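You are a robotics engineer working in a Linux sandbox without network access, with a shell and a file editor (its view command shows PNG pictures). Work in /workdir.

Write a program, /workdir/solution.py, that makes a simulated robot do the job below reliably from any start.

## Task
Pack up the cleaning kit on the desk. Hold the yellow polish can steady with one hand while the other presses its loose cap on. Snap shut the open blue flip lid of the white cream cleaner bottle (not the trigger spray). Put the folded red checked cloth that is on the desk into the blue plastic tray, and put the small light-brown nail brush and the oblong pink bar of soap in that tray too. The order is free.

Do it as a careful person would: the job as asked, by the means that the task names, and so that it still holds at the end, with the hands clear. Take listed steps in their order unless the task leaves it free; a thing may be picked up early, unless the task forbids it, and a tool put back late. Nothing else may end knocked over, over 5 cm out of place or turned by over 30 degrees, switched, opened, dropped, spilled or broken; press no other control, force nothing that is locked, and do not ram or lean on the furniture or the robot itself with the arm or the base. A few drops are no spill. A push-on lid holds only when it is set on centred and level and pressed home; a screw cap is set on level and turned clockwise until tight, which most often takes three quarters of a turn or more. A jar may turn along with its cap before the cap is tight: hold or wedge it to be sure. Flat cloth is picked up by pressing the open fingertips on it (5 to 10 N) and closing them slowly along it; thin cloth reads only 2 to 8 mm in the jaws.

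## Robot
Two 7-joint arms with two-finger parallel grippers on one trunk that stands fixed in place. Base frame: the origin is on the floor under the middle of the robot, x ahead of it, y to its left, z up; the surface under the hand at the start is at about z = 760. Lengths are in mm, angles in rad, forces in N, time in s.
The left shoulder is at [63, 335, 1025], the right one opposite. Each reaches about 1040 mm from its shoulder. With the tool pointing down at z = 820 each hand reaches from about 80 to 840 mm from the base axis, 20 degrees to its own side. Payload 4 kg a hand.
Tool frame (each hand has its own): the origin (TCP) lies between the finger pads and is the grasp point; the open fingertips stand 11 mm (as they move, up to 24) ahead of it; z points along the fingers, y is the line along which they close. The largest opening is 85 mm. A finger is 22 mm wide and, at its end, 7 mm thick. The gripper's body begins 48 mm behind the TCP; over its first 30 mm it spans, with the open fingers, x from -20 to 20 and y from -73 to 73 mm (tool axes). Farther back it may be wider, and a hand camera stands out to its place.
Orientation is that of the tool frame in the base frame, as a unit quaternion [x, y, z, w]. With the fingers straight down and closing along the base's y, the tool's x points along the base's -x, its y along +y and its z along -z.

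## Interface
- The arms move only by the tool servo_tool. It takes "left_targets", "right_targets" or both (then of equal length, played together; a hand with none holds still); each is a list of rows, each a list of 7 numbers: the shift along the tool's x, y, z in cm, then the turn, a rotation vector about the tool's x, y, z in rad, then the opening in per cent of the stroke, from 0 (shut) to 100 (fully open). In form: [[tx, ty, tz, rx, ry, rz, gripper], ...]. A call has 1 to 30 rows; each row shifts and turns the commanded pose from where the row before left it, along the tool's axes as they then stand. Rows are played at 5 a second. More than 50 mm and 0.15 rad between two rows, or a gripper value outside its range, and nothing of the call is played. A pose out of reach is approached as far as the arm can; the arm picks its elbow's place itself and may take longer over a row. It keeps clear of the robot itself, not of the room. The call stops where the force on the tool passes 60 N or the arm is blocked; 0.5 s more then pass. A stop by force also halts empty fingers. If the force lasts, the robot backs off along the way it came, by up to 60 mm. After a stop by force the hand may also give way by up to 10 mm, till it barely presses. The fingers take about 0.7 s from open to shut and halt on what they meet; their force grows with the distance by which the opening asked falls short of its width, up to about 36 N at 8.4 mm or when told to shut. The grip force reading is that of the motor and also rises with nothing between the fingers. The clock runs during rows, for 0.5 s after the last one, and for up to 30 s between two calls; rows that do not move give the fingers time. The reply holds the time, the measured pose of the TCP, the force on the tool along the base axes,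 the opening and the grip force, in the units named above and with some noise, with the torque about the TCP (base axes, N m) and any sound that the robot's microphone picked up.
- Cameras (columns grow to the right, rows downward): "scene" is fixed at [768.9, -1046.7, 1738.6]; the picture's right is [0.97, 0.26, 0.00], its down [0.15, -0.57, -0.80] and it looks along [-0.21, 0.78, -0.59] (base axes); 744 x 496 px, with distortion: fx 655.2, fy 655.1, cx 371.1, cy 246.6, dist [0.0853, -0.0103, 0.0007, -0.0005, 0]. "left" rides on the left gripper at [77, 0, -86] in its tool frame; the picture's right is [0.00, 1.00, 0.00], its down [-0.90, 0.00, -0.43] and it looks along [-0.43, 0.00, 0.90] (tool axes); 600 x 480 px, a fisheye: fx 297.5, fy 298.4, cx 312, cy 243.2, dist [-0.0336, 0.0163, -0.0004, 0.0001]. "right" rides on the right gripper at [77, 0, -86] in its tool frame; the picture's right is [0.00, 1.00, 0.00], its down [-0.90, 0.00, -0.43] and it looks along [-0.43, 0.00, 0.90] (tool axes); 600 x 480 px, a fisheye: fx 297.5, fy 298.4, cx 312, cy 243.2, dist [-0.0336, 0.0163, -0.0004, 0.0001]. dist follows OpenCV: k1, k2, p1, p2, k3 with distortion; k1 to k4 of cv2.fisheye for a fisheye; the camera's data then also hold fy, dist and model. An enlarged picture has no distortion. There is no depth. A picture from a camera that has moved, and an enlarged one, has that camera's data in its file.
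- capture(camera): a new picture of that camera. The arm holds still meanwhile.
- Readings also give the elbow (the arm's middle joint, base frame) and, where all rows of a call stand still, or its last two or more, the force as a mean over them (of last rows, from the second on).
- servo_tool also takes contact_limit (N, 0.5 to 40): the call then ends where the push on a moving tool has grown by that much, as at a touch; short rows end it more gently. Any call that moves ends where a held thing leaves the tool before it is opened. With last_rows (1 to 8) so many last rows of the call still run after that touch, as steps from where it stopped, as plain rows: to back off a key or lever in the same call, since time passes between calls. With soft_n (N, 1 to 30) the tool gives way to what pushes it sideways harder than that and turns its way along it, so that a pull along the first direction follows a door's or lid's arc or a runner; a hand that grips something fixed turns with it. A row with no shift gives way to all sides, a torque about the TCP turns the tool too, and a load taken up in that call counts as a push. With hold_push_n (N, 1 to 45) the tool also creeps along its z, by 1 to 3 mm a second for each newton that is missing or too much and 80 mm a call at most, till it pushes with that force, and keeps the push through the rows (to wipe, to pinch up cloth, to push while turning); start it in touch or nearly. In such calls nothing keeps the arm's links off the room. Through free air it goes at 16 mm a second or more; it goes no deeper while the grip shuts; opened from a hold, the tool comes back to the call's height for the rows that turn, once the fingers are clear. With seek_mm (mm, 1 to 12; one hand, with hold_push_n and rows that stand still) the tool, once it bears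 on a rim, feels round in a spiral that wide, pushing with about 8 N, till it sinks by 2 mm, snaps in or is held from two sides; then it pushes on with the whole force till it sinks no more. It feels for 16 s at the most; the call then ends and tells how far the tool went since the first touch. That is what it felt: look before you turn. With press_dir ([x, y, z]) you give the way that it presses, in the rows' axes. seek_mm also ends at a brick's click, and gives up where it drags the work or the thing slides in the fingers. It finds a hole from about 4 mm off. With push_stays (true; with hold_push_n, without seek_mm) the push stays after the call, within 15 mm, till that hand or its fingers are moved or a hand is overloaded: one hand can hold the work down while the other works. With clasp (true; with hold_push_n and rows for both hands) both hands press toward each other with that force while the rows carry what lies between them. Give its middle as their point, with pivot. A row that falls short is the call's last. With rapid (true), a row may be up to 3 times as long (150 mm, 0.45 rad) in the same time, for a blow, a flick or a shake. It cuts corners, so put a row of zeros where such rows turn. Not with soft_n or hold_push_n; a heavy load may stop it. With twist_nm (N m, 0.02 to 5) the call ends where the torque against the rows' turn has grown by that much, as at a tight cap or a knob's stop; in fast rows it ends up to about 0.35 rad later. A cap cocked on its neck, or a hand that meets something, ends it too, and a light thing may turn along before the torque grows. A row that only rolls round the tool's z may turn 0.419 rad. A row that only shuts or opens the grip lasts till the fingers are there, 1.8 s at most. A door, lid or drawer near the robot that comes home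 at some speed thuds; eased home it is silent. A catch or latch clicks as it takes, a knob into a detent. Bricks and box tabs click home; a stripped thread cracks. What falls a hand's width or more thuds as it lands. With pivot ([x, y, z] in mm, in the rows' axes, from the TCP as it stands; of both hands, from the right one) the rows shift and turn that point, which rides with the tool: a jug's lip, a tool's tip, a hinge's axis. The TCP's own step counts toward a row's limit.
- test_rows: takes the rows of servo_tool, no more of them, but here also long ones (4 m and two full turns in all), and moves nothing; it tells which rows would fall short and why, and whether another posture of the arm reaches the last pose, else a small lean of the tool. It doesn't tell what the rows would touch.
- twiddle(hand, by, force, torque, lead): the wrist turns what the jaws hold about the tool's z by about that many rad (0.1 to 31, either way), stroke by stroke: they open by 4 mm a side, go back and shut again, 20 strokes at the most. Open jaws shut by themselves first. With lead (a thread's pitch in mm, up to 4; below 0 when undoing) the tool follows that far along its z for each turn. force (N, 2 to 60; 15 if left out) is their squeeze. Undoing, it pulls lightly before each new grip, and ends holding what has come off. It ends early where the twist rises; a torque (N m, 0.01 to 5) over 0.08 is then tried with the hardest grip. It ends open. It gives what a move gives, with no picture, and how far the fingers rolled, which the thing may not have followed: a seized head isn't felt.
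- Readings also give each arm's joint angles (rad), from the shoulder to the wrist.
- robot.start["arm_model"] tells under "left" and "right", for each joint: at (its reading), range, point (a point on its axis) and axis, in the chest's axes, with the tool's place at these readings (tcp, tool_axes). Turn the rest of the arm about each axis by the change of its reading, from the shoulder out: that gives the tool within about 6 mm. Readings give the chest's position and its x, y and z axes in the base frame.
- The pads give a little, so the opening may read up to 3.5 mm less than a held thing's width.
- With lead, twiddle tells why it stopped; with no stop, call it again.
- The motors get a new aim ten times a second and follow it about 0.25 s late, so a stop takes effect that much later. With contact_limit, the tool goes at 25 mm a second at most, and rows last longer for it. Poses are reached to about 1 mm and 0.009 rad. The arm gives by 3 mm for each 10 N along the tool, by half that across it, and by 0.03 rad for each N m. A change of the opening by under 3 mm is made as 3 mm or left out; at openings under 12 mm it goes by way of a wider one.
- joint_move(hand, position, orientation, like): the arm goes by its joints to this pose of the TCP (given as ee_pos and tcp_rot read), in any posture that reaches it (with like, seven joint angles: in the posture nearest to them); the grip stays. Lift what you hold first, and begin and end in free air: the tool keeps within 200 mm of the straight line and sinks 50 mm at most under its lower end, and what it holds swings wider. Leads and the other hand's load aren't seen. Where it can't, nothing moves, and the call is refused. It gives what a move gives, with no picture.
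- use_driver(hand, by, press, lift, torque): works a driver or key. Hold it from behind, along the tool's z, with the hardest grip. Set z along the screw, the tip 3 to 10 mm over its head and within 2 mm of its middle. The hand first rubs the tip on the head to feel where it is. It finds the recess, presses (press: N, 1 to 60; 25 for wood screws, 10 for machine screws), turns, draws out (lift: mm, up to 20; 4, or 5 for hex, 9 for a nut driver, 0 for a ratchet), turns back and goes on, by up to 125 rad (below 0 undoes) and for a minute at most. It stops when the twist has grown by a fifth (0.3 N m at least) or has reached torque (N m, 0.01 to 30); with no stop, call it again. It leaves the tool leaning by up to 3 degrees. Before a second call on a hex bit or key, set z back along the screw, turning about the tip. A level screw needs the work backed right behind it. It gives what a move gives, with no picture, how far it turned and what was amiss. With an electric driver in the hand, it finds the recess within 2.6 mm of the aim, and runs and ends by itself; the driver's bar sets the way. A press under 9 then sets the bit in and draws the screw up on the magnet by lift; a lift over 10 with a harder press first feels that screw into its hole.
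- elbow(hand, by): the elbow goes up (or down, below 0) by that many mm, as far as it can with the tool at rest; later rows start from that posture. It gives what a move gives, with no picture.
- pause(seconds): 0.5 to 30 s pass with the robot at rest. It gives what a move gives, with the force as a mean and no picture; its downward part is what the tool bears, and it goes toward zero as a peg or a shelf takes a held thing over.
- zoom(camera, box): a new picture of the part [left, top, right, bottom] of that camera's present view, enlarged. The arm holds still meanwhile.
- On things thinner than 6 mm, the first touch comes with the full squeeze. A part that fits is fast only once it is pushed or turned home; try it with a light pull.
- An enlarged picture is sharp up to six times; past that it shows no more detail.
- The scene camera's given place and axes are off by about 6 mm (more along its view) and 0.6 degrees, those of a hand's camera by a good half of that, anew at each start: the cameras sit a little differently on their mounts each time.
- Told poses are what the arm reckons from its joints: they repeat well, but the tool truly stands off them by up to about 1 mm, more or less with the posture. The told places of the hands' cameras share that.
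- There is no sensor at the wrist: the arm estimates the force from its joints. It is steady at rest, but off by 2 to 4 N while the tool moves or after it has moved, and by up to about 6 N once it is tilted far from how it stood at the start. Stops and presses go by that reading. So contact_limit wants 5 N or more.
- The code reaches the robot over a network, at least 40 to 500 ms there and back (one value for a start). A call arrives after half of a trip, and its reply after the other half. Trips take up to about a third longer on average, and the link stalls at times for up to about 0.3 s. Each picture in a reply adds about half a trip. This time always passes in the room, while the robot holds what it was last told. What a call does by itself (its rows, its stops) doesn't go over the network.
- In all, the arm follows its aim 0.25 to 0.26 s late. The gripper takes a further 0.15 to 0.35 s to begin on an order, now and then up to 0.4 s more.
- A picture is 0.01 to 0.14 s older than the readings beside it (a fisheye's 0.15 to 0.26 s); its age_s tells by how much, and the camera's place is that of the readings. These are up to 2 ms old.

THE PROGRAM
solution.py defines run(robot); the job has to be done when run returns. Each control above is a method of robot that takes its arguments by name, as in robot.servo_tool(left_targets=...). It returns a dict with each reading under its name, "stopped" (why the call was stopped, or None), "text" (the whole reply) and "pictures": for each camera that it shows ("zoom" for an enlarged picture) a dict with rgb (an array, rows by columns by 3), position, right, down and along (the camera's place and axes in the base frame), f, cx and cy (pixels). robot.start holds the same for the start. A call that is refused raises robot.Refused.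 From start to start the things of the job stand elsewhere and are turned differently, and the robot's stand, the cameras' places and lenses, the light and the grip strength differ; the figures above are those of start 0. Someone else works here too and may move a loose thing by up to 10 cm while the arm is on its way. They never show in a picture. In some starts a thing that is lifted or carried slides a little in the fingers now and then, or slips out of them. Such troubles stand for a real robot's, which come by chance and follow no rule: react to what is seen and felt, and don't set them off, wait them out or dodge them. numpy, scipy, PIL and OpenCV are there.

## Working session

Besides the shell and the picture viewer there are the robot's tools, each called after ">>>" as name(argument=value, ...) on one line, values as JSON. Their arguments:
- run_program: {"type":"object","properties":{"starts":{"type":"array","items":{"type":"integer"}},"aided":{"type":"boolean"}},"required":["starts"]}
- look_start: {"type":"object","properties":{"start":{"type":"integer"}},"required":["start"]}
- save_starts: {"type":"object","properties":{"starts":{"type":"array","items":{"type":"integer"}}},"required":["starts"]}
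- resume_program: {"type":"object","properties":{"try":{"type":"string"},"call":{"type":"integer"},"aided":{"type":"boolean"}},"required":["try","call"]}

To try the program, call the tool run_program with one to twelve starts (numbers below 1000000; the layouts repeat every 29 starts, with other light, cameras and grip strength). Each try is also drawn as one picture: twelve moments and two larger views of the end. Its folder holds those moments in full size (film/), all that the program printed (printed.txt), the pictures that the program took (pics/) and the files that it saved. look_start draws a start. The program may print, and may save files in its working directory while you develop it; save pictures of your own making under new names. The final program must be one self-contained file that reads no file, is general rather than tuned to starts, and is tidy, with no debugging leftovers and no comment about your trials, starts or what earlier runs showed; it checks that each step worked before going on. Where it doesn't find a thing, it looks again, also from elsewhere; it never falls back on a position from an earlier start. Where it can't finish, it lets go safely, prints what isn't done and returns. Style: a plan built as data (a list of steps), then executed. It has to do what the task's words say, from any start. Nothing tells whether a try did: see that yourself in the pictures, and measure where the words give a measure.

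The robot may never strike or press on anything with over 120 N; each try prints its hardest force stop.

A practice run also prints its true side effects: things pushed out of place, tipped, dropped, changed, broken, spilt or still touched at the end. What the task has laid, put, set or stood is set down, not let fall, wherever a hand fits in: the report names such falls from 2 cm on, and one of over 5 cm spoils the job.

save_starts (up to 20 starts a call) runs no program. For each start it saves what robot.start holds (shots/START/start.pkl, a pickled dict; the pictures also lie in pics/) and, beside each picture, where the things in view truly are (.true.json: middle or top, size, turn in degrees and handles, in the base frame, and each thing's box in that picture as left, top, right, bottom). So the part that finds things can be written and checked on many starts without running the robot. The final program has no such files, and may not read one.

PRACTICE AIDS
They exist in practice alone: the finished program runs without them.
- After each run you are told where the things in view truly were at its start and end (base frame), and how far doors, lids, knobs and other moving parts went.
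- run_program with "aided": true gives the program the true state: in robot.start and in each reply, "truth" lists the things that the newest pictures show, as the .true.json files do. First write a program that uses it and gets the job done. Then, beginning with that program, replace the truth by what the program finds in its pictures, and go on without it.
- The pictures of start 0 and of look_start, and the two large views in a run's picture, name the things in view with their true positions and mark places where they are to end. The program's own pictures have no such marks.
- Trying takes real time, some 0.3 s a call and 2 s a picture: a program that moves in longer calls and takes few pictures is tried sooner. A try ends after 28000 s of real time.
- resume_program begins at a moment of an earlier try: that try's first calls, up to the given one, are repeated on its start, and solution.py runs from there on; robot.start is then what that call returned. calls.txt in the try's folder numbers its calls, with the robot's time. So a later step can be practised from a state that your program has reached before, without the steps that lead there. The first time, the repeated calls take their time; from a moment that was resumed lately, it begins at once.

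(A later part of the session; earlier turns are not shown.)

View /workdir/view/sc0.png

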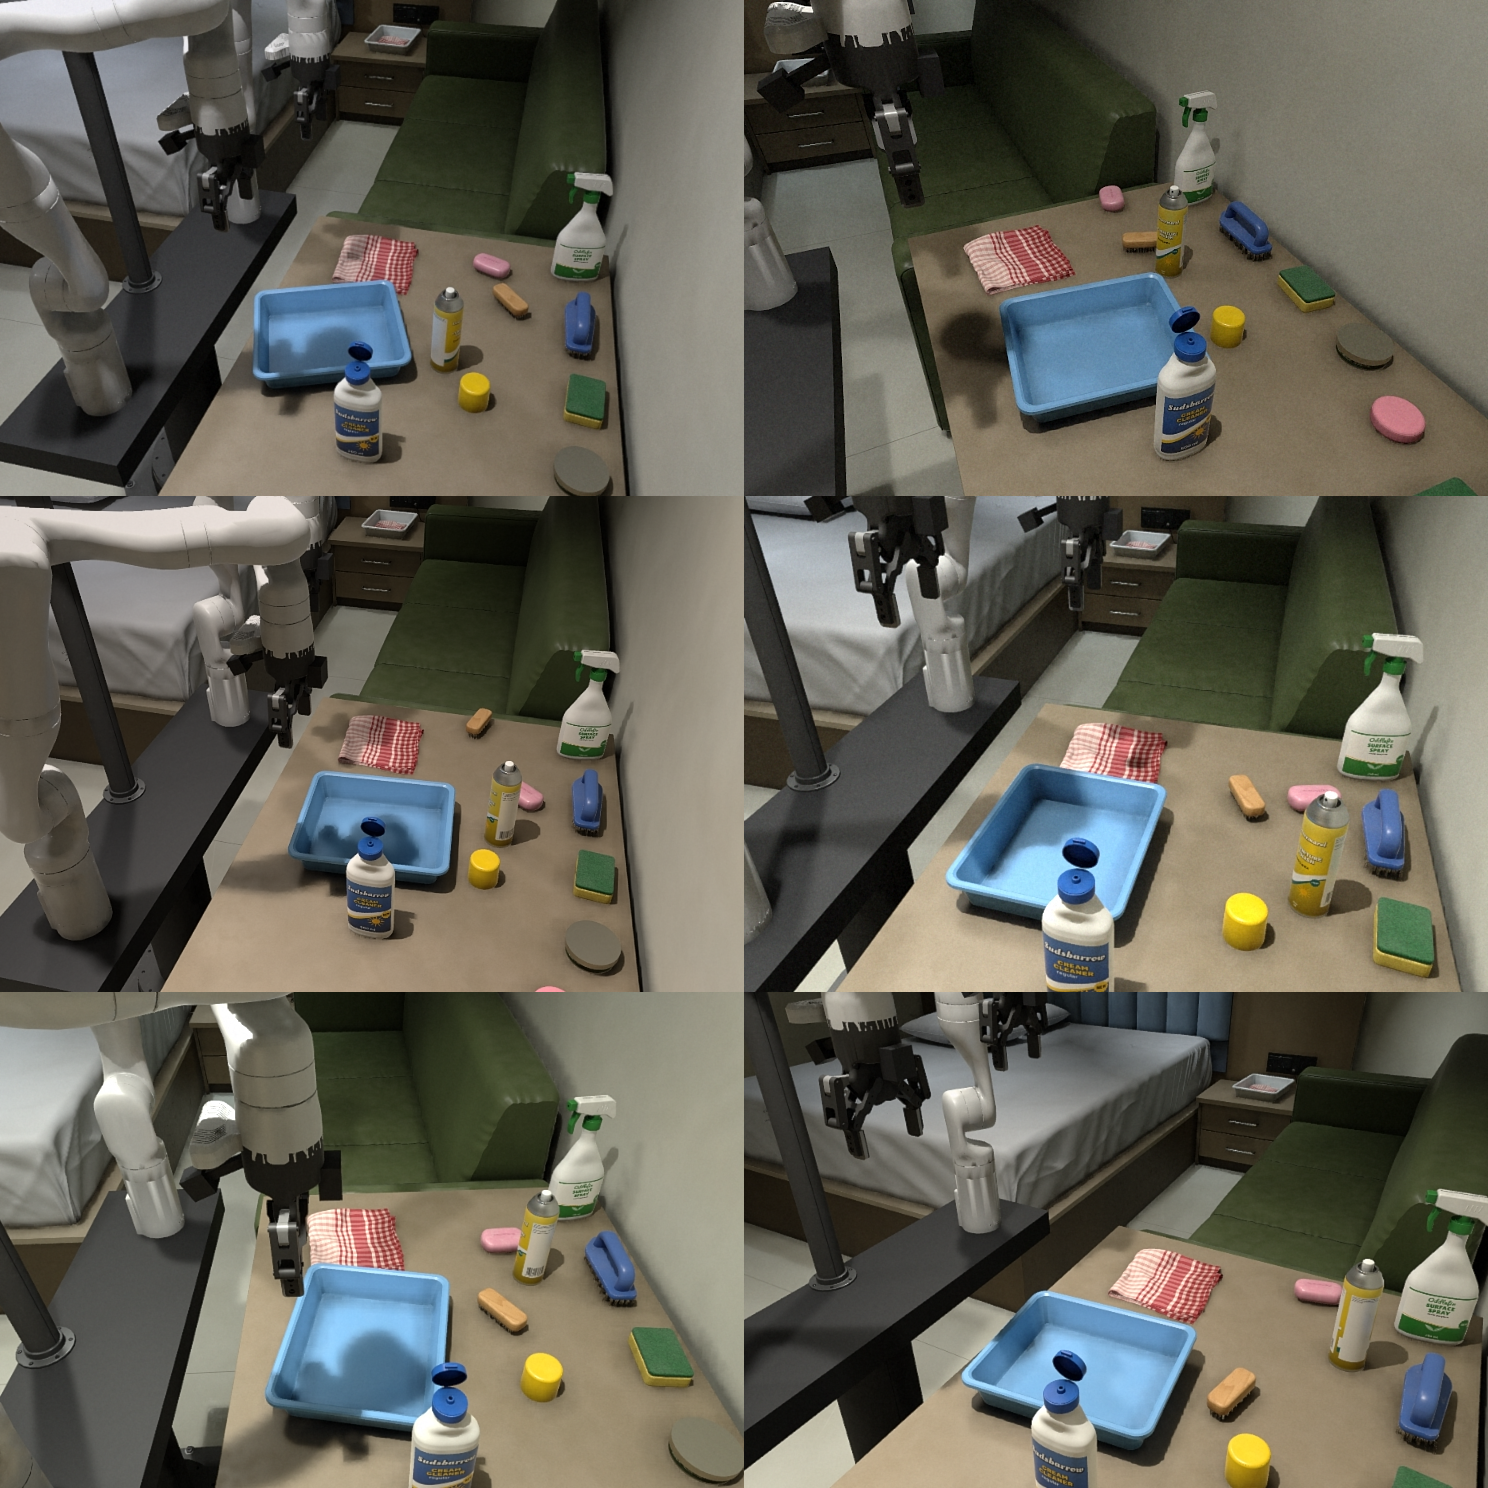

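View /workdir/view/sc1.png

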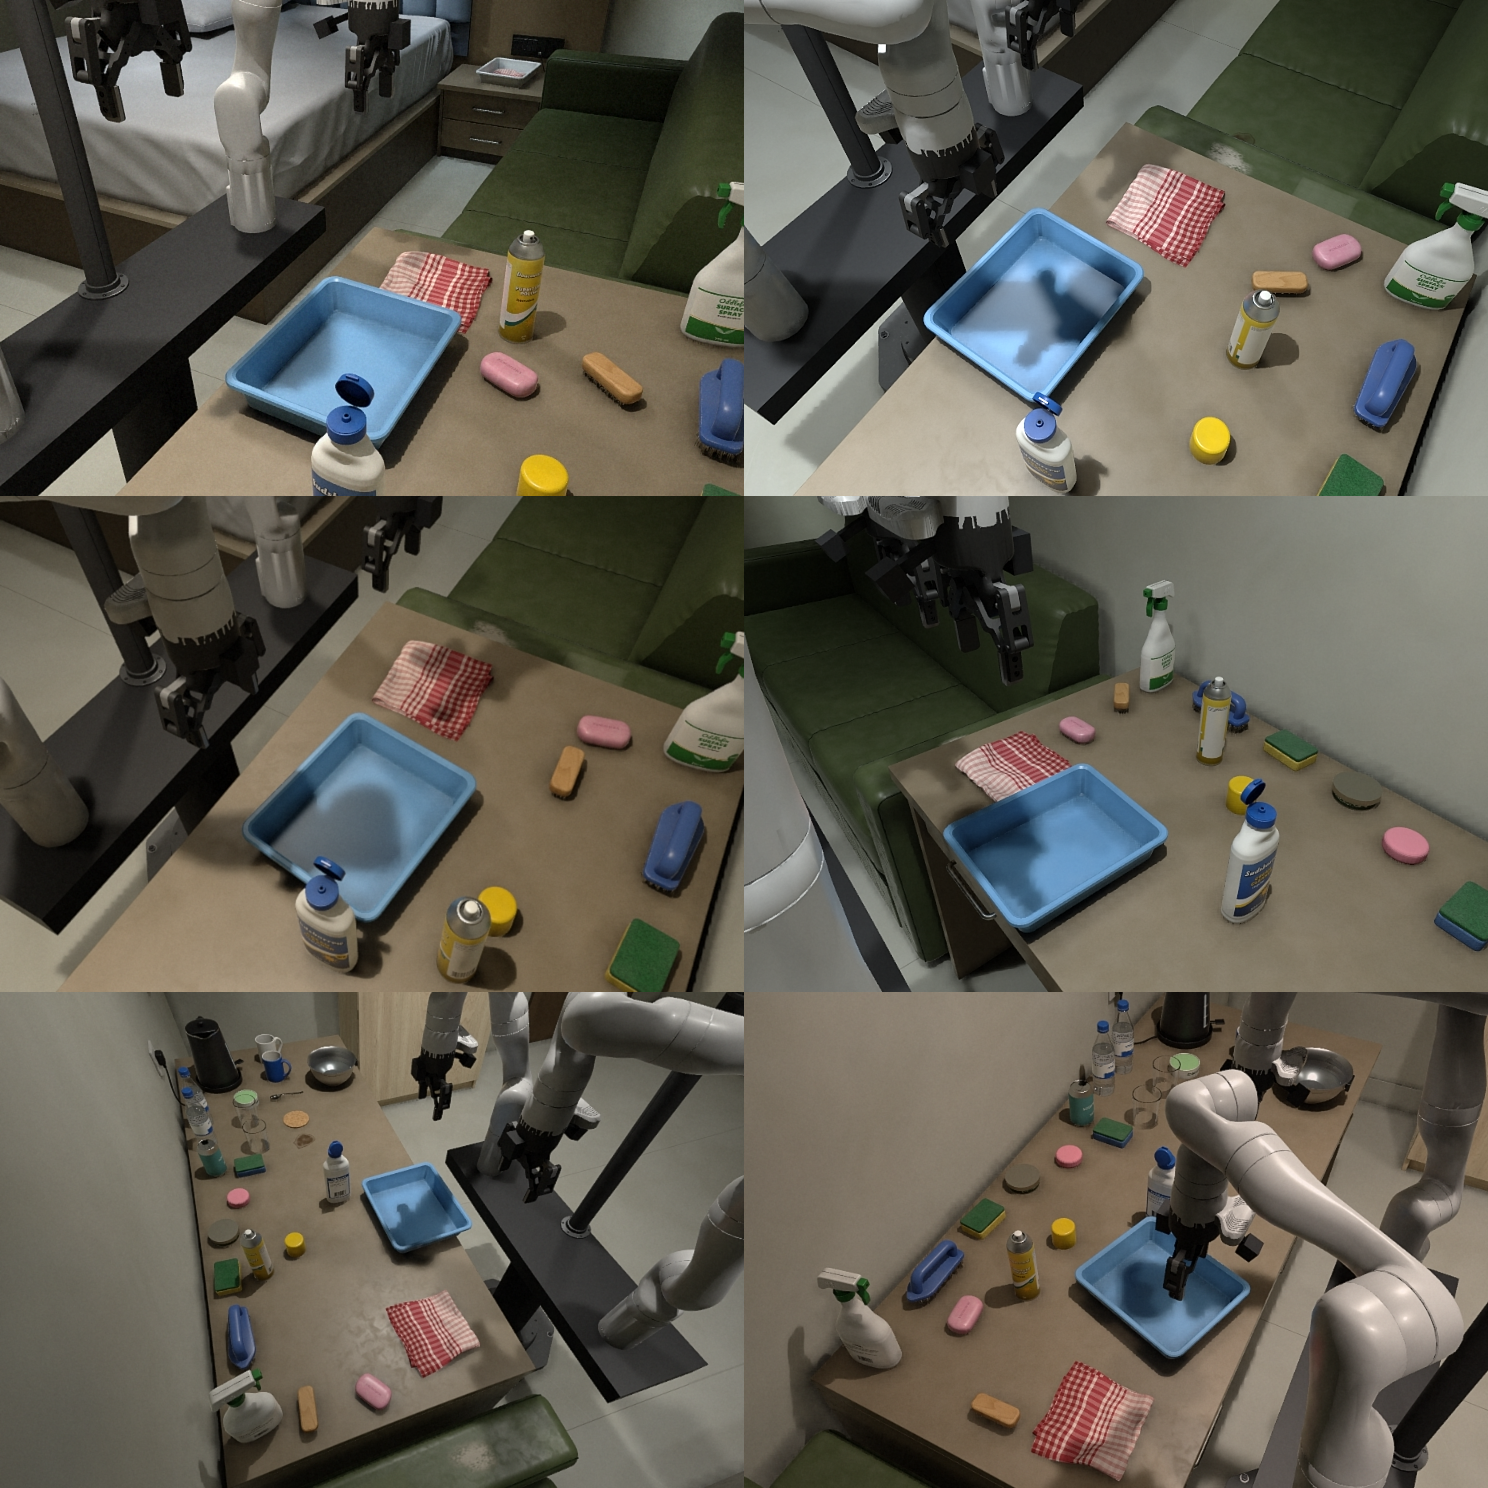

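```bash
cd /workdir; cat > tab.py <<'E'
import json,pickle,sys,glob,os
def truth(s):
    T={}
    for c in ('scene','left','right'):
        for t in json.load(open(f'shots/{s}/pics/000_{c}.true.json'))['things']: T[t['name']]=t
    return T
if __name__=='__main__':
  for s in sorted(int(x) for x in os.listdir('shots')):
    T=truth(s); d=pickle.load(open(f'shots/{s}/start.pkl','rb'))
    print(s,'L',d['left_ee_pos'],d['left_tcp_rot'],'R',d['right_ee_pos'],d['right_tcp_rot'],'chest',d['chest position'], 'cam',d['pictures']['scene']['position'],d['pictures']['scene']['f'],d['pictures']['left']['f'],d['pictures']['left']['rgb'].shape, d['pictures']['scene']['rgb'].shape)
    for n,t in sorted(T.items()):
        print('    ',n,{k:v for k,v in t.items() if k not in('name','box','own_corners','corners','moves','tilt')})
E
python3 tab.py
```

```text
0 L [365.5, 88.3, 1159.6] [0.002, 1.0, 0.0, 0.001] R [362.1, -283.6, 1195.6] [0.001, 1.0, 0.0, 0.0] chest [-0.0, 0.2, 1024.7] cam [  768.9 -1046.7  1738.6] 655.2 297.5 (480, 600, 3) (496, 744, 3)
     bar of soap {'centre': [743.0, 220.0, 775.0], 'size': [87.0, 57.0, 30.0], 'yaw': -20.0, 'foot_top_z': [760.0, 790.0]}
     blue plastic tray {'centre': [443.0, -113.0, 790.0], 'size': [255.0, 303.0, 60.0], 'yaw': -68.0, 'foot_top_z': [760.0, 820.0]}
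     checked cloth {'centre': [468.0, 177.0, 765.0], 'top_z': 787.0, 'lies_open': 0.25}
     cream cleaner {'centre': [570.0, -350.0, 863.0], 'size': [80.0, 46.0, 205.0], 'yaw': 0.0, 'foot_top_z': [760.0, 965.0]}
     cream cleaner flip lid {'centre': [570.0, -330.0, 987.0], 'handles': [[570.0, -337.0, 1008.0]], 'axis': [-1.0, 0.0, 0.0], 'pivot': [570.0, -330.0, 967.0], 'now': 80.0, 'shut_open': [0.0, 150.0]}
     furniture polish can {'centre': [682.0, -107.0, 857.0], 'size': [57.0, 57.0, 195.0], 'yaw': 76.0, 'foot_top_z': [760.0, 955.0]}
     nail brush {'centre': [795.0, 96.0, 777.0], 'size': [95.0, 36.0, 34.0], 'yaw': 132.0, 'foot_top_z': [760.0, 794.0]}
1 L [353.5, 128.4, 1196.4] [0.0, 1.0, 0.0, 0.0] R [341.8, -156.9, 1188.2] [0.0, 1.0, 0.0, 0.0] chest [0.1, -0.0, 1024.7] cam [ 331.3 -719.3 1474.1] 560.7 297.5 (480, 600, 3) (496, 744, 3)
     bar of soap {'centre': [792.0, 360.0, 775.0], 'size': [87.0, 57.0, 30.0], 'yaw': 75.0, 'foot_top_z': [760.0, 790.0]}
     blue plastic tray {'centre': [577.0, -97.0, 790.0], 'size': [255.0, 303.0, 60.0], 'yaw': -97.0, 'foot_top_z': [760.0, 820.0]}
     checked cloth {'centre': [518.0, 227.0, 765.0], 'top_z': 787.0, 'lies_open': 0.25}
     cream cleaner flip lid {'centre': [620.0, -280.0, 987.0], 'handles': [[620.0, -287.0, 1008.0]], 'axis': [-1.0, 0.0, 0.0], 'pivot': [620.0, -280.0, 967.0], 'now': 80.0, 'shut_open': [0.0, 150.0]}
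     furniture polish can {'centre': [797.0, 71.0, 857.0], 'size': [57.0, 57.0, 195.0], 'yaw': -53.0, 'foot_top_z': [760.0, 955.0]}
     nail brush {'centre': [783.0, 158.0, 777.0], 'size': [95.0, 36.0, 34.0], 'yaw': -20.0, 'foot_top_z': [760.0, 794.0]}
2 L [358.7, 112.6, 1164.9] [0.0, 1.0, 0.0, 0.0] R [428.1, -167.3, 1119.2] [-0.001, 1.0, 0.0, 0.0] chest [0.1, 0.0, 1024.7] cam [ 748.  -969.9 1719.8] 655.2 297.5 (480, 600, 3) (496, 744, 3)
     bar of soap {'centre': [812.0, 153.0, 775.0], 'size': [87.0, 57.0, 30.0], 'yaw': -38.0, 'foot_top_z': [760.0, 790.0]}
     blue plastic tray {'centre': [529.0, -35.0, 790.0], 'size': [255.0, 303.0, 60.0], 'yaw': 94.0, 'foot_top_z': [760.0, 820.0]}
     checked cloth {'centre': [468.0, 277.0, 765.0], 'top_z': 787.0, 'lies_open': 0.25}
     cream cleaner {'centre': [570.0, -250.0, 863.0], 'size': [80.0, 46.0, 205.0], 'yaw': 0.0, 'foot_top_z': [760.0, 965.0]}
     cream cleaner flip lid {'centre': [570.0, -230.0, 987.0], 'handles': [[570.0, -237.0, 1008.0]], 'axis': [-1.0, 0.0, 0.0], 'pivot': [570.0, -230.0, 967.0], 'now': 80.0, 'shut_open': [0.0, 150.0]}
     furniture polish can {'centre': [770.0, 24.0, 857.0], 'size': [57.0, 57.0, 195.0], 'yaw': -85.0, 'foot_top_z': [760.0, 955.0]}
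     nail brush {'centre': [691.0, 395.0, 777.0], 'size': [95.0, 36.0, 34.0], 'yaw': 72.0, 'foot_top_z': [760.0, 794.0]}
3 L [451.0, 86.7, 1119.6] [0.001, 1.0, -0.001, 0.0] R [327.0, -185.8, 1189.2] [0.0, 1.0, 0.001, 0.001] chest [-0.1, -0.0, 1024.9] cam [ 731.3 -818.2 1458.7] 655.2 297.5 (480, 600, 3) (496, 744, 3)
     bar of soap {'centre': [839.0, 127.0, 775.0], 'size': [87.0, 57.0, 30.0], 'yaw': 17.0, 'foot_top_z': [760.0, 790.0]}
     blue plastic tray {'centre': [472.0, -110.0, 790.0], 'size': [255.0, 303.0, 60.0], 'yaw': 178.0, 'foot_top_z': [760.0, 820.0]}
     checked cloth {'centre': [468.0, 177.0, 765.0], 'top_z': 787.0, 'lies_open': 0.25}
     cream cleaner {'centre': [570.0, -350.0, 863.0], 'size': [80.0, 46.0, 205.0], 'yaw': 0.0, 'foot_top_z': [760.0, 965.0]}
     cream cleaner flip lid {'centre': [570.0, -330.0, 987.0], 'handles': [[570.0, -337.0, 1008.0]], 'axis': [-1.0, 0.0, 0.0], 'pivot': [570.0, -330.0, 967.0], 'now': 80.0, 'shut_open': [0.0, 150.0]}
     furniture polish can {'centre': [834.0, -109.0, 857.0], 'size': [57.0, 57.0, 195.0], 'yaw': -45.0, 'foot_top_z': [760.0, 955.0]}
     nail brush {'centre': [727.0, 93.0, 777.0], 'size': [95.0, 36.0, 34.0], 'yaw': -64.0, 'foot_top_z': [760.0, 794.0]}
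4 L [330.9, 551.0, 1173.7] [0.001, 1.0, 0.0, -0.002] R [404.5, -219.2, 1119.3] [0.0, 1.0, 0.001, 0.0] chest [0.0, 0.0, 1024.8] cam [ 469.7 -696.7 1531.4] 584.0 297.5 (480, 600, 3) (496, 744, 3)
     bar of soap {'centre': [769.0, 200.0, 775.0], 'size': [87.0, 57.0, 30.0], 'yaw': -178.0, 'foot_top_z': [760.0, 790.0]}
     blue plastic tray {'centre': [483.0, -66.0, 790.0], 'size': [255.0, 303.0, 60.0], 'yaw': 168.0, 'foot_top_z': [760.0, 820.0]}
     checked cloth {'centre': [468.0, 227.0, 765.0], 'top_z': 787.0, 'lies_open': 0.25}
     cream cleaner {'centre': [570.0, -300.0, 863.0], 'size': [80.0, 46.0, 205.0], 'yaw': 0.0, 'foot_top_z': [760.0, 965.0]}
     cream cleaner flip lid {'centre': [570.0, -280.0, 987.0], 'handles': [[570.0, -287.0, 1008.0]], 'axis': [-1.0, 0.0, 0.0], 'pivot': [570.0, -280.0, 967.0], 'now': 80.0, 'shut_open': [0.0, 150.0]}
     furniture polish can {'centre': [798.0, 111.0, 857.0], 'size': [57.0, 57.0, 195.0], 'yaw': -116.0, 'foot_top_z': [760.0, 955.0]}
     nail brush {'centre': [722.0, 5.0, 777.0], 'size': [95.0, 36.0, 34.0], 'yaw': -56.0, 'foot_top_z': [760.0, 794.0]}
5 L [343.7, 152.7, 1208.9] [0.0, 1.0, -0.001, 0.001] R [349.0, -140.7, 1168.5] [0.0, 1.0, 0.0, 0.0] chest [0.1, -0.0, 1024.8] cam [ 965.2 -668.1 1454.7] 616.9 297.5 (480, 600, 3) (496, 744, 3)
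     bar of soap {'centre': [843.0, 371.0, 775.0], 'size': [87.0, 57.0, 30.0], 'yaw': 13.0, 'foot_top_z': [760.0, 790.0]}
     blue plastic tray {'centre': [567.0, -35.0, 790.0], 'size': [255.0, 303.0, 60.0], 'yaw': 96.0, 'foot_top_z': [760.0, 820.0]}
     checked cloth {'centre': [568.0, 277.0, 765.0], 'top_z': 787.0, 'lies_open': 0.25}
     cream cleaner flip lid {'centre': [670.0, -230.0, 987.0], 'handles': [[670.0, -237.0, 1008.0]], 'axis': [-1.0, 0.0, 0.0], 'pivot': [670.0, -230.0, 967.0], 'now': 80.0, 'shut_open': [0.0, 150.0]}
     furniture polish can {'centre': [924.0, 212.0, 857.0], 'size': [57.0, 57.0, 195.0], 'yaw': 145.0, 'foot_top_z': [760.0, 955.0]}
     nail brush {'centre': [788.0, 29.0, 777.0], 'size': [95.0, 36.0, 34.0], 'yaw': 76.0, 'foot_top_z': [760.0, 794.0]}
6 L [417.7, 191.5, 1118.4] [0.002, 1.0, 0.0, 0.0] R [324.2, -189.9, 1220.2] [-0.001, 1.0, 0.001, 0.0] chest [0.0, -0.2, 1024.8] cam [ 849.3 -725.9 1448.8] 655.2 297.5 (480, 600, 3) (496, 744, 3)
     bar of soap {'centre': [709.0, 49.0, 775.0], 'size': [87.0, 57.0, 30.0], 'yaw': -22.0, 'foot_top_z': [760.0, 790.0]}
     blue plastic tray {'centre': [487.0, -38.0, 790.0], 'size': [255.0, 303.0, 60.0], 'yaw': -2.0, 'foot_top_z': [760.0, 820.0]}
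     checked cloth {'centre': [518.0, 227.0, 765.0], 'top_z': 787.0, 'lies_open': 0.25}
     cream cleaner flip lid {'centre': [620.0, -280.0, 987.0], 'handles': [[620.0, -287.0, 1008.0]], 'axis': [-1.0, 0.0, 0.0], 'pivot': [620.0, -280.0, 967.0], 'now': 80.0, 'shut_open': [0.0, 150.0]}
     furniture polish can {'centre': [690.0, 168.0, 857.0], 'size': [57.0, 57.0, 195.0], 'yaw': 40.0, 'foot_top_z': [760.0, 955.0]}
     nail brush {'centre': [847.0, 98.0, 777.0], 'size': [95.0, 36.0, 34.0], 'yaw': -38.0, 'foot_top_z': [760.0, 794.0]}
7 L [359.1, 112.0, 1158.7] [0.0, 1.0, 0.0, -0.001] R [427.2, -170.2, 1119.1] [0.0, 1.0, 0.0, 0.0] chest [-0.2, 0.0, 1024.8] cam [ 845.1 -492.  1753.2] 633.7 297.5 (480, 600, 3) (496, 744, 3)
     bar of soap {'centre': [836.0, 302.0, 775.0], 'size': [87.0, 57.0, 30.0], 'yaw': 58.0, 'foot_top_z': [760.0, 790.0]}
     blue plastic tray {'centre': [442.0, -87.0, 790.0], 'size': [255.0, 303.0, 60.0], 'yaw': 177.0, 'foot_top_z': [760.0, 820.0]}
     checked cloth {'centre': [518.0, 227.0, 765.0], 'top_z': 787.0, 'lies_open': 0.25}
     cream cleaner {'centre': [620.0, -300.0, 863.0], 'size': [80.0, 46.0, 205.0], 'yaw': 0.0, 'foot_top_z': [760.0, 965.0]}
     cream cleaner flip lid {'centre': [620.0, -280.0, 987.0], 'handles': [[620.0, -287.0, 1008.0]], 'axis': [-1.0, 0.0, 0.0], 'pivot': [620.0, -280.0, 967.0], 'now': 80.0, 'shut_open': [0.0, 150.0]}
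     furniture polish can {'centre': [780.0, 29.0, 857.0], 'size': [57.0, 57.0, 195.0], 'yaw': 167.0, 'foot_top_z': [760.0, 955.0]}
     nail brush {'centre': [775.0, 178.0, 777.0], 'size': [95.0, 36.0, 34.0], 'yaw': -149.0, 'foot_top_z': [760.0, 794.0]}
8 L [448.4, 103.7, 1118.6] [0.0, 1.0, 0.001, 0.0] R [401.9, -223.9, 1118.9] [0.0, 1.0, 0.0, 0.0] chest [0.1, -0.1, 1024.9] cam [ 794.1 -551.5 1691.1] 655.2 297.5 (480, 600, 3) (496, 744, 3)
     bar of soap {'centre': [782.0, 266.0, 775.0], 'size': [87.0, 57.0, 30.0], 'yaw': 15.0, 'foot_top_z': [760.0, 790.0]}
     blue plastic tray {'centre': [503.0, -97.0, 790.0], 'size': [255.0, 303.0, 60.0], 'yaw': -7.0, 'foot_top_z': [760.0, 820.0]}
     checked cloth {'centre': [468.0, 227.0, 765.0], 'top_z': 787.0, 'lies_open': 0.25}
     cream cleaner {'centre': [570.0, -300.0, 863.0], 'size': [80.0, 46.0, 205.0], 'yaw': 0.0, 'foot_top_z': [760.0, 965.0]}
     cream cleaner flip lid {'centre': [570.0, -280.0, 987.0], 'handles': [[570.0, -287.0, 1008.0]], 'axis': [-1.0, 0.0, 0.0], 'pivot': [570.0, -280.0, 967.0], 'now': 80.0, 'shut_open': [0.0, 150.0]}
     furniture polish can {'centre': [732.0, -226.0, 857.0], 'size': [57.0, 57.0, 195.0], 'yaw': -81.0, 'foot_top_z': [760.0, 955.0]}
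     nail brush {'centre': [756.0, 148.0, 777.0], 'size': [95.0, 36.0, 34.0], 'yaw': 93.0, 'foot_top_z': [760.0, 794.0]}
9 L [362.4, 100.1, 1177.8] [0.001, 1.0, 0.0, 0.0] R [334.8, -170.8, 1222.2] [0.001, 1.0, 0.001, 0.0] chest [-0.0, -0.0, 1024.7] cam [ 104.1 -670.4 1503.6] 568.3 297.5 (480, 600, 3) (496, 744, 3)
     bar of soap {'centre': [692.0, 195.0, 775.0], 'size': [87.0, 57.0, 30.0], 'yaw': -84.0, 'foot_top_z': [760.0, 790.0]}
     blue plastic tray {'centre': [454.0, -78.0, 790.0], 'size': [255.0, 303.0, 60.0], 'yaw': -90.0, 'foot_top_z': [760.0, 820.0]}
     checked cloth {'centre': [518.0, 177.0, 765.0], 'top_z': 787.0, 'lies_open': 0.25}
     cream cleaner flip lid {'centre': [620.0, -330.0, 987.0], 'handles': [[620.0, -337.0, 1008.0]], 'axis': [-1.0, 0.0, 0.0], 'pivot': [620.0, -330.0, 967.0], 'now': 80.0, 'shut_open': [0.0, 150.0]}
     furniture polish can {'centre': [862.0, -50.0, 857.0], 'size': [57.0, 57.0, 195.0], 'yaw': 83.0, 'foot_top_z': [760.0, 955.0]}
     nail brush {'centre': [853.0, 234.0, 777.0], 'size': [95.0, 36.0, 34.0], 'yaw': 49.0, 'foot_top_z': [760.0, 794.0]}
10 L [364.2, 95.8, 1183.0] [0.0, 1.0, 0.0, 0.0] R [394.7, -235.8, 1141.1] [0.0, 1.0, 0.0, 0.0] chest [0.1, -0.1, 1024.8] cam [ 827.1  525.6 1744.5] 396.6 297.5 (480, 600, 3) (496, 744, 3)
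     bar of soap {'centre': [720.0, 276.0, 775.0], 'size': [87.0, 57.0, 30.0], 'yaw': -55.0, 'foot_top_z': [760.0, 790.0]}
     blue plastic tray {'centre': [414.0, -204.0, 790.0], 'size': [255.0, 303.0, 60.0], 'yaw': -178.0, 'foot_top_z': [760.0, 820.0]}
     checked cloth {'centre': [518.0, 177.0, 765.0], 'top_z': 787.0, 'lies_open': 0.25}
     cream cleaner {'centre': [620.0, -350.0, 863.0], 'size': [80.0, 46.0, 205.0], 'yaw': 0.0, 'foot_top_z': [760.0, 965.0]}
     cream cleaner flip lid {'centre': [620.0, -330.0, 987.0], 'handles': [[620.0, -337.0, 1008.0]], 'axis': [-1.0, 0.0, 0.0], 'pivot': [620.0, -330.0, 967.0], 'now': 80.0, 'shut_open': [0.0, 150.0]}
     furniture polish can {'centre': [905.0, -141.0, 857.0], 'size': [57.0, 57.0, 195.0], 'yaw': 130.0, 'foot_top_z': [760.0, 955.0]}
     nail brush {'centre': [873.0, 264.0, 777.0], 'size': [95.0, 36.0, 34.0], 'yaw': -96.0, 'foot_top_z': [760.0, 794.0]}
11 L [359.3, 108.4, 1151.4] [0.001, 1.0, 0.0, 0.0] R [400.1, -228.0, 1167.0] [-0.001, 1.0, 0.001, 0.001] chest [-0.1, -0.0, 1024.8] cam [ 175.6  706.2 1939.4] 655.2 297.5 (480, 600, 3) (496, 744, 3)
     bar of soap {'centre': [825.0, 146.0, 775.0], 'size': [87.0, 57.0, 30.0], 'yaw': 98.0, 'foot_top_z': [760.0, 790.0]}
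     blue plastic tray {'centre': [480.0, -96.0, 790.0], 'size': [255.0, 303.0, 60.0], 'yaw': 72.0, 'foot_top_z': [760.0, 820.0]}
     checked cloth {'centre': [468.0, 227.0, 765.0], 'top_z': 787.0, 'lies_open': 0.25}
     cream cleaner {'centre': [570.0, -300.0, 863.0], 'size': [80.0, 46.0, 205.0], 'yaw': 0.0, 'foot_top_z': [760.0, 965.0]}
     cream cleaner flip lid {'centre': [570.0, -280.0, 987.0], 'handles': [[570.0, -287.0, 1008.0]], 'axis': [-1.0, 0.0, 0.0], 'pivot': [570.0, -280.0, 967.0], 'now': 80.0, 'shut_open': [0.0, 150.0]}
     furniture polish can {'centre': [748.0, 25.0, 857.0], 'size': [57.0, 57.0, 195.0], 'yaw': -160.0, 'foot_top_z': [760.0, 955.0]}
     nail brush {'centre': [640.0, 302.0, 777.0], 'size': [95.0, 36.0, 34.0], 'yaw': -178.0, 'foot_top_z': [760.0, 794.0]}
12 L [402.3, 222.7, 1118.8] [0.0, 1.0, 0.0, 0.0] R [350.6, -137.0, 1204.1] [0.0, 1.0, 0.0, 0.0] chest [-0.1, -0.1, 1024.7] cam [ 194.3 -713.3 1463.3] 532.0 297.5 (480, 600, 3) (496, 744, 3)
     bar of soap {'centre': [736.0, 140.0, 775.0], 'size': [87.0, 57.0, 30.0], 'yaw': -6.0, 'foot_top_z': [760.0, 790.0]}
     blue plastic tray {'centre': [431.0, -13.0, 790.0], 'size': [255.0, 303.0, 60.0], 'yaw': -63.0, 'foot_top_z': [760.0, 820.0]}
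     checked cloth {'centre': [468.0, 277.0, 765.0], 'top_z': 787.0, 'lies_open': 0.25}
     cream cleaner {'centre': [570.0, -250.0, 863.0], 'size': [80.0, 46.0, 205.0], 'yaw': 0.0, 'foot_top_z': [760.0, 965.0]}
     cream cleaner flip lid {'centre': [570.0, -230.0, 987.0], 'handles': [[570.0, -237.0, 1008.0]], 'axis': [-1.0, 0.0, 0.0], 'pivot': [570.0, -230.0, 967.0], 'now': 80.0, 'shut_open': [0.0, 150.0]}
     furniture polish can {'centre': [710.0, 241.0, 857.0], 'size': [57.0, 57.0, 195.0], 'yaw': 176.0, 'foot_top_z': [760.0, 955.0]}
     nail brush {'centre': [804.0, 339.0, 777.0], 'size': [95.0, 36.0, 34.0], 'yaw': -65.0, 'foot_top_z': [760.0, 794.0]}
13 L [308.6, 576.4, 1189.2] [0.0, 1.0, 0.0, 0.0] R [424.7, -176.8, 1119.1] [0.0, 1.0, 0.001, 0.001] chest [0.0, 0.1, 1025.0] cam [ 748.6 -927.1 1800.5] 655.2 297.5 (480, 600, 3) (496, 744, 3)
     bar of soap {'centre': [891.0, 214.0, 775.0], 'size': [87.0, 57.0, 30.0], 'yaw': 22.0, 'foot_top_z': [760.0, 790.0]}
     blue plastic tray {'centre': [417.0, 7.0, 790.0], 'size': [255.0, 303.0, 60.0], 'yaw': -2.0, 'foot_top_z': [760.0, 820.0]}
     checked cloth {'centre': [518.0, 277.0, 765.0], 'top_z': 787.0, 'lies_open': 0.25}
     cream cleaner {'centre': [620.0, -250.0, 863.0], 'size': [80.0, 46.0, 205.0], 'yaw': 0.0, 'foot_top_z': [760.0, 965.0]}
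     cream cleaner flip lid {'centre': [620.0, -230.0, 987.0], 'handles': [[620.0, -237.0, 1008.0]], 'axis': [-1.0, 0.0, 0.0], 'pivot': [620.0, -230.0, 967.0], 'now': 80.0, 'shut_open': [0.0, 150.0]}
     furniture polish can {'centre': [737.0, 276.0, 857.0], 'size': [57.0, 57.0, 195.0], 'yaw': -100.0, 'foot_top_z': [760.0, 955.0]}
     nail brush {'centre': [849.0, -9.0, 777.0], 'size': [95.0, 36.0, 34.0], 'yaw': -166.0, 'foot_top_z': [760.0, 794.0]}
14 L [363.6, 97.4, 1146.4] [0.0, 1.0, 0.0, 0.0] R [404.3, -217.6, 1119.1] [0.0, 1.0, -0.001, 0.0] chest [0.0, 0.0, 1024.7] cam [ 703.1 -772.5 1469.9] 655.2 297.5 (480, 600, 3) (496, 744, 3)
     bar of soap {'centre': [820.0, 337.0, 775.0], 'size': [87.0, 57.0, 30.0], 'yaw': 115.0, 'foot_top_z': [760.0, 790.0]}
     blue plastic tray {'centre': [422.0, -68.0, 790.0], 'size': [255.0, 303.0, 60.0], 'yaw': -2.0, 'foot_top_z': [760.0, 820.0]}
     checked cloth {'centre': [518.0, 227.0, 765.0], 'top_z': 787.0, 'lies_open': 0.25}
     cream cleaner {'centre': [620.0, -300.0, 863.0], 'size': [80.0, 46.0, 205.0], 'yaw': 0.0, 'foot_top_z': [760.0, 965.0]}
     cream cleaner flip lid {'centre': [620.0, -280.0, 987.0], 'handles': [[620.0, -287.0, 1008.0]], 'axis': [-1.0, 0.0, 0.0], 'pivot': [620.0, -280.0, 967.0], 'now': 80.0, 'shut_open': [0.0, 150.0]}
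     furniture polish can {'centre': [885.0, -116.0, 857.0], 'size': [57.0, 57.0, 195.0], 'yaw': -36.0, 'foot_top_z': [760.0, 955.0]}
     nail brush {'centre': [621.0, 58.0, 777.0], 'size': [95.0, 36.0, 34.0], 'yaw': 56.0, 'foot_top_z': [760.0, 794.0]}
15 L [368.7, 77.3, 1176.3] [0.0, 1.0, 0.0, 0.002] R [380.8, -258.2, 1118.8] [0.001, 1.0, 0.0, 0.001] chest [0.1, -0.2, 1024.7] cam [ 543.7 -879.3 1877.4] 655.2 297.5 (480, 600, 3) (496, 744, 3)
     bar of soap {'centre': [774.0, 274.0, 775.0], 'size': [87.0, 57.0, 30.0], 'yaw': 57.0, 'foot_top_z': [760.0, 790.0]}
     blue plastic tray {'centre': [531.0, -75.0, 790.0], 'size': [255.0, 303.0, 60.0], 'yaw': 179.0, 'foot_top_z': [760.0, 820.0]}
     checked cloth {'centre': [518.0, 227.0, 765.0], 'top_z': 787.0, 'lies_open': 0.25}
     cream cleaner {'centre': [620.0, -300.0, 863.0], 'size': [80.0, 46.0, 205.0], 'yaw': 0.0, 'foot_top_z': [760.0, 965.0]}
     cream cleaner flip lid {'centre': [620.0, -280.0, 987.0], 'handles': [[620.0, -287.0, 1008.0]], 'axis': [-1.0, 0.0, 0.0], 'pivot': [620.0, -280.0, 967.0], 'now': 80.0, 'shut_open': [0.0, 150.0]}
     furniture polish can {'centre': [893.0, -129.0, 857.0], 'size': [57.0, 57.0, 195.0], 'yaw': -15.0, 'foot_top_z': [760.0, 955.0]}
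     nail brush {'centre': [760.0, 112.0, 777.0], 'size': [95.0, 36.0, 34.0], 'yaw': -72.0, 'foot_top_z': [760.0, 794.0]}
16 L [428.0, 165.3, 1142.9] [0.0, 1.0, 0.0, 0.0] R [399.6, -227.7, 1156.3] [0.0, 1.0, 0.0, -0.001] chest [-0.1, 0.1, 1024.8] cam [ 889.   533.1 1689.9] 417.5 297.5 (480, 600, 3) (496, 744, 3)
     bar of soap {'centre': [687.0, 292.0, 775.0], 'size': [87.0, 57.0, 30.0], 'yaw': 58.0, 'foot_top_z': [760.0, 790.0]}
     blue plastic tray {'centre': [503.0, -94.0, 790.0], 'size': [255.0, 303.0, 60.0], 'yaw': -79.0, 'foot_top_z': [760.0, 820.0]}
     checked cloth {'centre': [468.0, 227.0, 765.0], 'top_z': 787.0, 'lies_open': 0.25}
     cream cleaner {'centre': [570.0, -300.0, 863.0], 'size': [80.0, 46.0, 205.0], 'yaw': 0.0, 'foot_top_z': [760.0, 965.0]}
     cream cleaner flip lid {'centre': [570.0, -280.0, 987.0], 'handles': [[570.0, -287.0, 1008.0]], 'axis': [-1.0, 0.0, 0.0], 'pivot': [570.0, -280.0, 967.0], 'now': 80.0, 'shut_open': [0.0, 150.0]}
     furniture polish can {'centre': [847.0, -73.0, 857.0], 'size': [57.0, 57.0, 195.0], 'yaw': -43.0, 'foot_top_z': [760.0, 955.0]}
     nail brush {'centre': [661.0, 162.0, 777.0], 'size': [95.0, 36.0, 34.0], 'yaw': -171.0, 'foot_top_z': [760.0, 794.0]}
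17 L [423.3, 179.9, 1118.5] [0.0, 1.0, 0.0, 0.0] R [403.6, -220.8, 1173.5] [0.0, 1.0, -0.001, 0.001] chest [0.0, 0.0, 1024.6] cam [ 833.5 -683.6 1577.9] 655.2 297.5 (480, 600, 3) (496, 744, 3)
     bar of soap {'centre': [813.0, 298.0, 775.0], 'size': [87.0, 57.0, 30.0], 'yaw': 0.0, 'foot_top_z': [760.0, 790.0]}
     blue plastic tray {'centre': [444.0, -91.0, 790.0], 'size': [255.0, 303.0, 60.0], 'yaw': -74.0, 'foot_top_z': [760.0, 820.0]}
     checked cloth {'centre': [468.0, 227.0, 765.0], 'top_z': 787.0, 'lies_open': 0.25}
     cream cleaner {'centre': [570.0, -300.0, 863.0], 'size': [80.0, 46.0, 205.0], 'yaw': 0.0, 'foot_top_z': [760.0, 965.0]}
     cream cleaner flip lid {'centre': [570.0, -280.0, 987.0], 'handles': [[570.0, -287.0, 1008.0]], 'axis': [-1.0, 0.0, 0.0], 'pivot': [570.0, -280.0, 967.0], 'now': 80.0, 'shut_open': [0.0, 150.0]}
     furniture polish can {'centre': [809.0, 121.0, 857.0], 'size': [57.0, 57.0, 195.0], 'yaw': -70.0, 'foot_top_z': [760.0, 955.0]}
     nail brush {'centre': [653.0, 210.0, 777.0], 'size': [95.0, 36.0, 34.0], 'yaw': -124.0, 'foot_top_z': [760.0, 794.0]}
18 L [360.1, 106.4, 1155.7] [0.001, 1.0, 0.0, -0.001] R [309.6, -213.7, 1233.4] [0.0, 1.0, 0.0, 0.0] chest [-0.1, -0.0, 1024.7] cam [ 773.6 -590.4 1689.3] 586.7 297.5 (480, 600, 3) (496, 744, 3)
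     bar of soap {'centre': [661.0, 151.0, 775.0], 'size': [87.0, 57.0, 30.0], 'yaw': 101.0, 'foot_top_z': [760.0, 790.0]}
     blue plastic tray {'centre': [525.0, -128.0, 790.0], 'size': [255.0, 303.0, 60.0], 'yaw': 67.0, 'foot_top_z': [760.0, 820.0]}
     checked cloth {'centre': [518.0, 177.0, 765.0], 'top_z': 787.0, 'lies_open': 0.25}
     cream cleaner flip lid {'centre': [620.0, -330.0, 987.0], 'handles': [[620.0, -337.0, 1008.0]], 'axis': [-1.0, 0.0, 0.0], 'pivot': [620.0, -330.0, 967.0], 'now': 80.0, 'shut_open': [0.0, 150.0]}
     furniture polish can {'centre': [770.0, -62.0, 857.0], 'size': [57.0, 57.0, 195.0], 'yaw': -66.0, 'foot_top_z': [760.0, 955.0]}
     nail brush {'centre': [890.0, 84.0, 777.0], 'size': [95.0, 36.0, 34.0], 'yaw': -7.0, 'foot_top_z': [760.0, 794.0]}
19 L [328.2, 553.7, 1184.4] [-0.001, 1.0, 0.0, 0.001] R [350.1, -138.1, 1154.3] [0.0, 1.0, 0.0, 0.0] chest [0.2, -0.2, 1024.7] cam [  948.5 -1282.2  1979.5] 655.2 297.5 (480, 600, 3) (496, 744, 3)
     bar of soap {'centre': [691.0, 283.0, 775.0], 'size': [87.0, 57.0, 30.0], 'yaw': 29.0, 'foot_top_z': [760.0, 790.0]}
     blue plastic tray {'centre': [469.0, -95.0, 790.0], 'size': [255.0, 303.0, 60.0], 'yaw': 104.0, 'foot_top_z': [760.0, 820.0]}
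     checked cloth {'centre': [518.0, 227.0, 765.0], 'top_z': 787.0, 'lies_open': 0.25}
     cream cleaner {'centre': [620.0, -300.0, 863.0], 'size': [80.0, 46.0, 205.0], 'yaw': 0.0, 'foot_top_z': [760.0, 965.0]}
     cream cleaner flip lid {'centre': [620.0, -280.0, 987.0], 'handles': [[620.0, -287.0, 1008.0]], 'axis': [-1.0, 0.0, 0.0], 'pivot': [620.0, -280.0, 967.0], 'now': 80.0, 'shut_open': [0.0, 150.0]}
     furniture polish can {'centre': [845.0, 128.0, 857.0], 'size': [57.0, 57.0, 195.0], 'yaw': 99.0, 'foot_top_z': [760.0, 955.0]}
     nail brush {'centre': [869.0, -39.0, 777.0], 'size': [95.0, 36.0, 34.0], 'yaw': -40.0, 'foot_top_z': [760.0, 794.0]}
```

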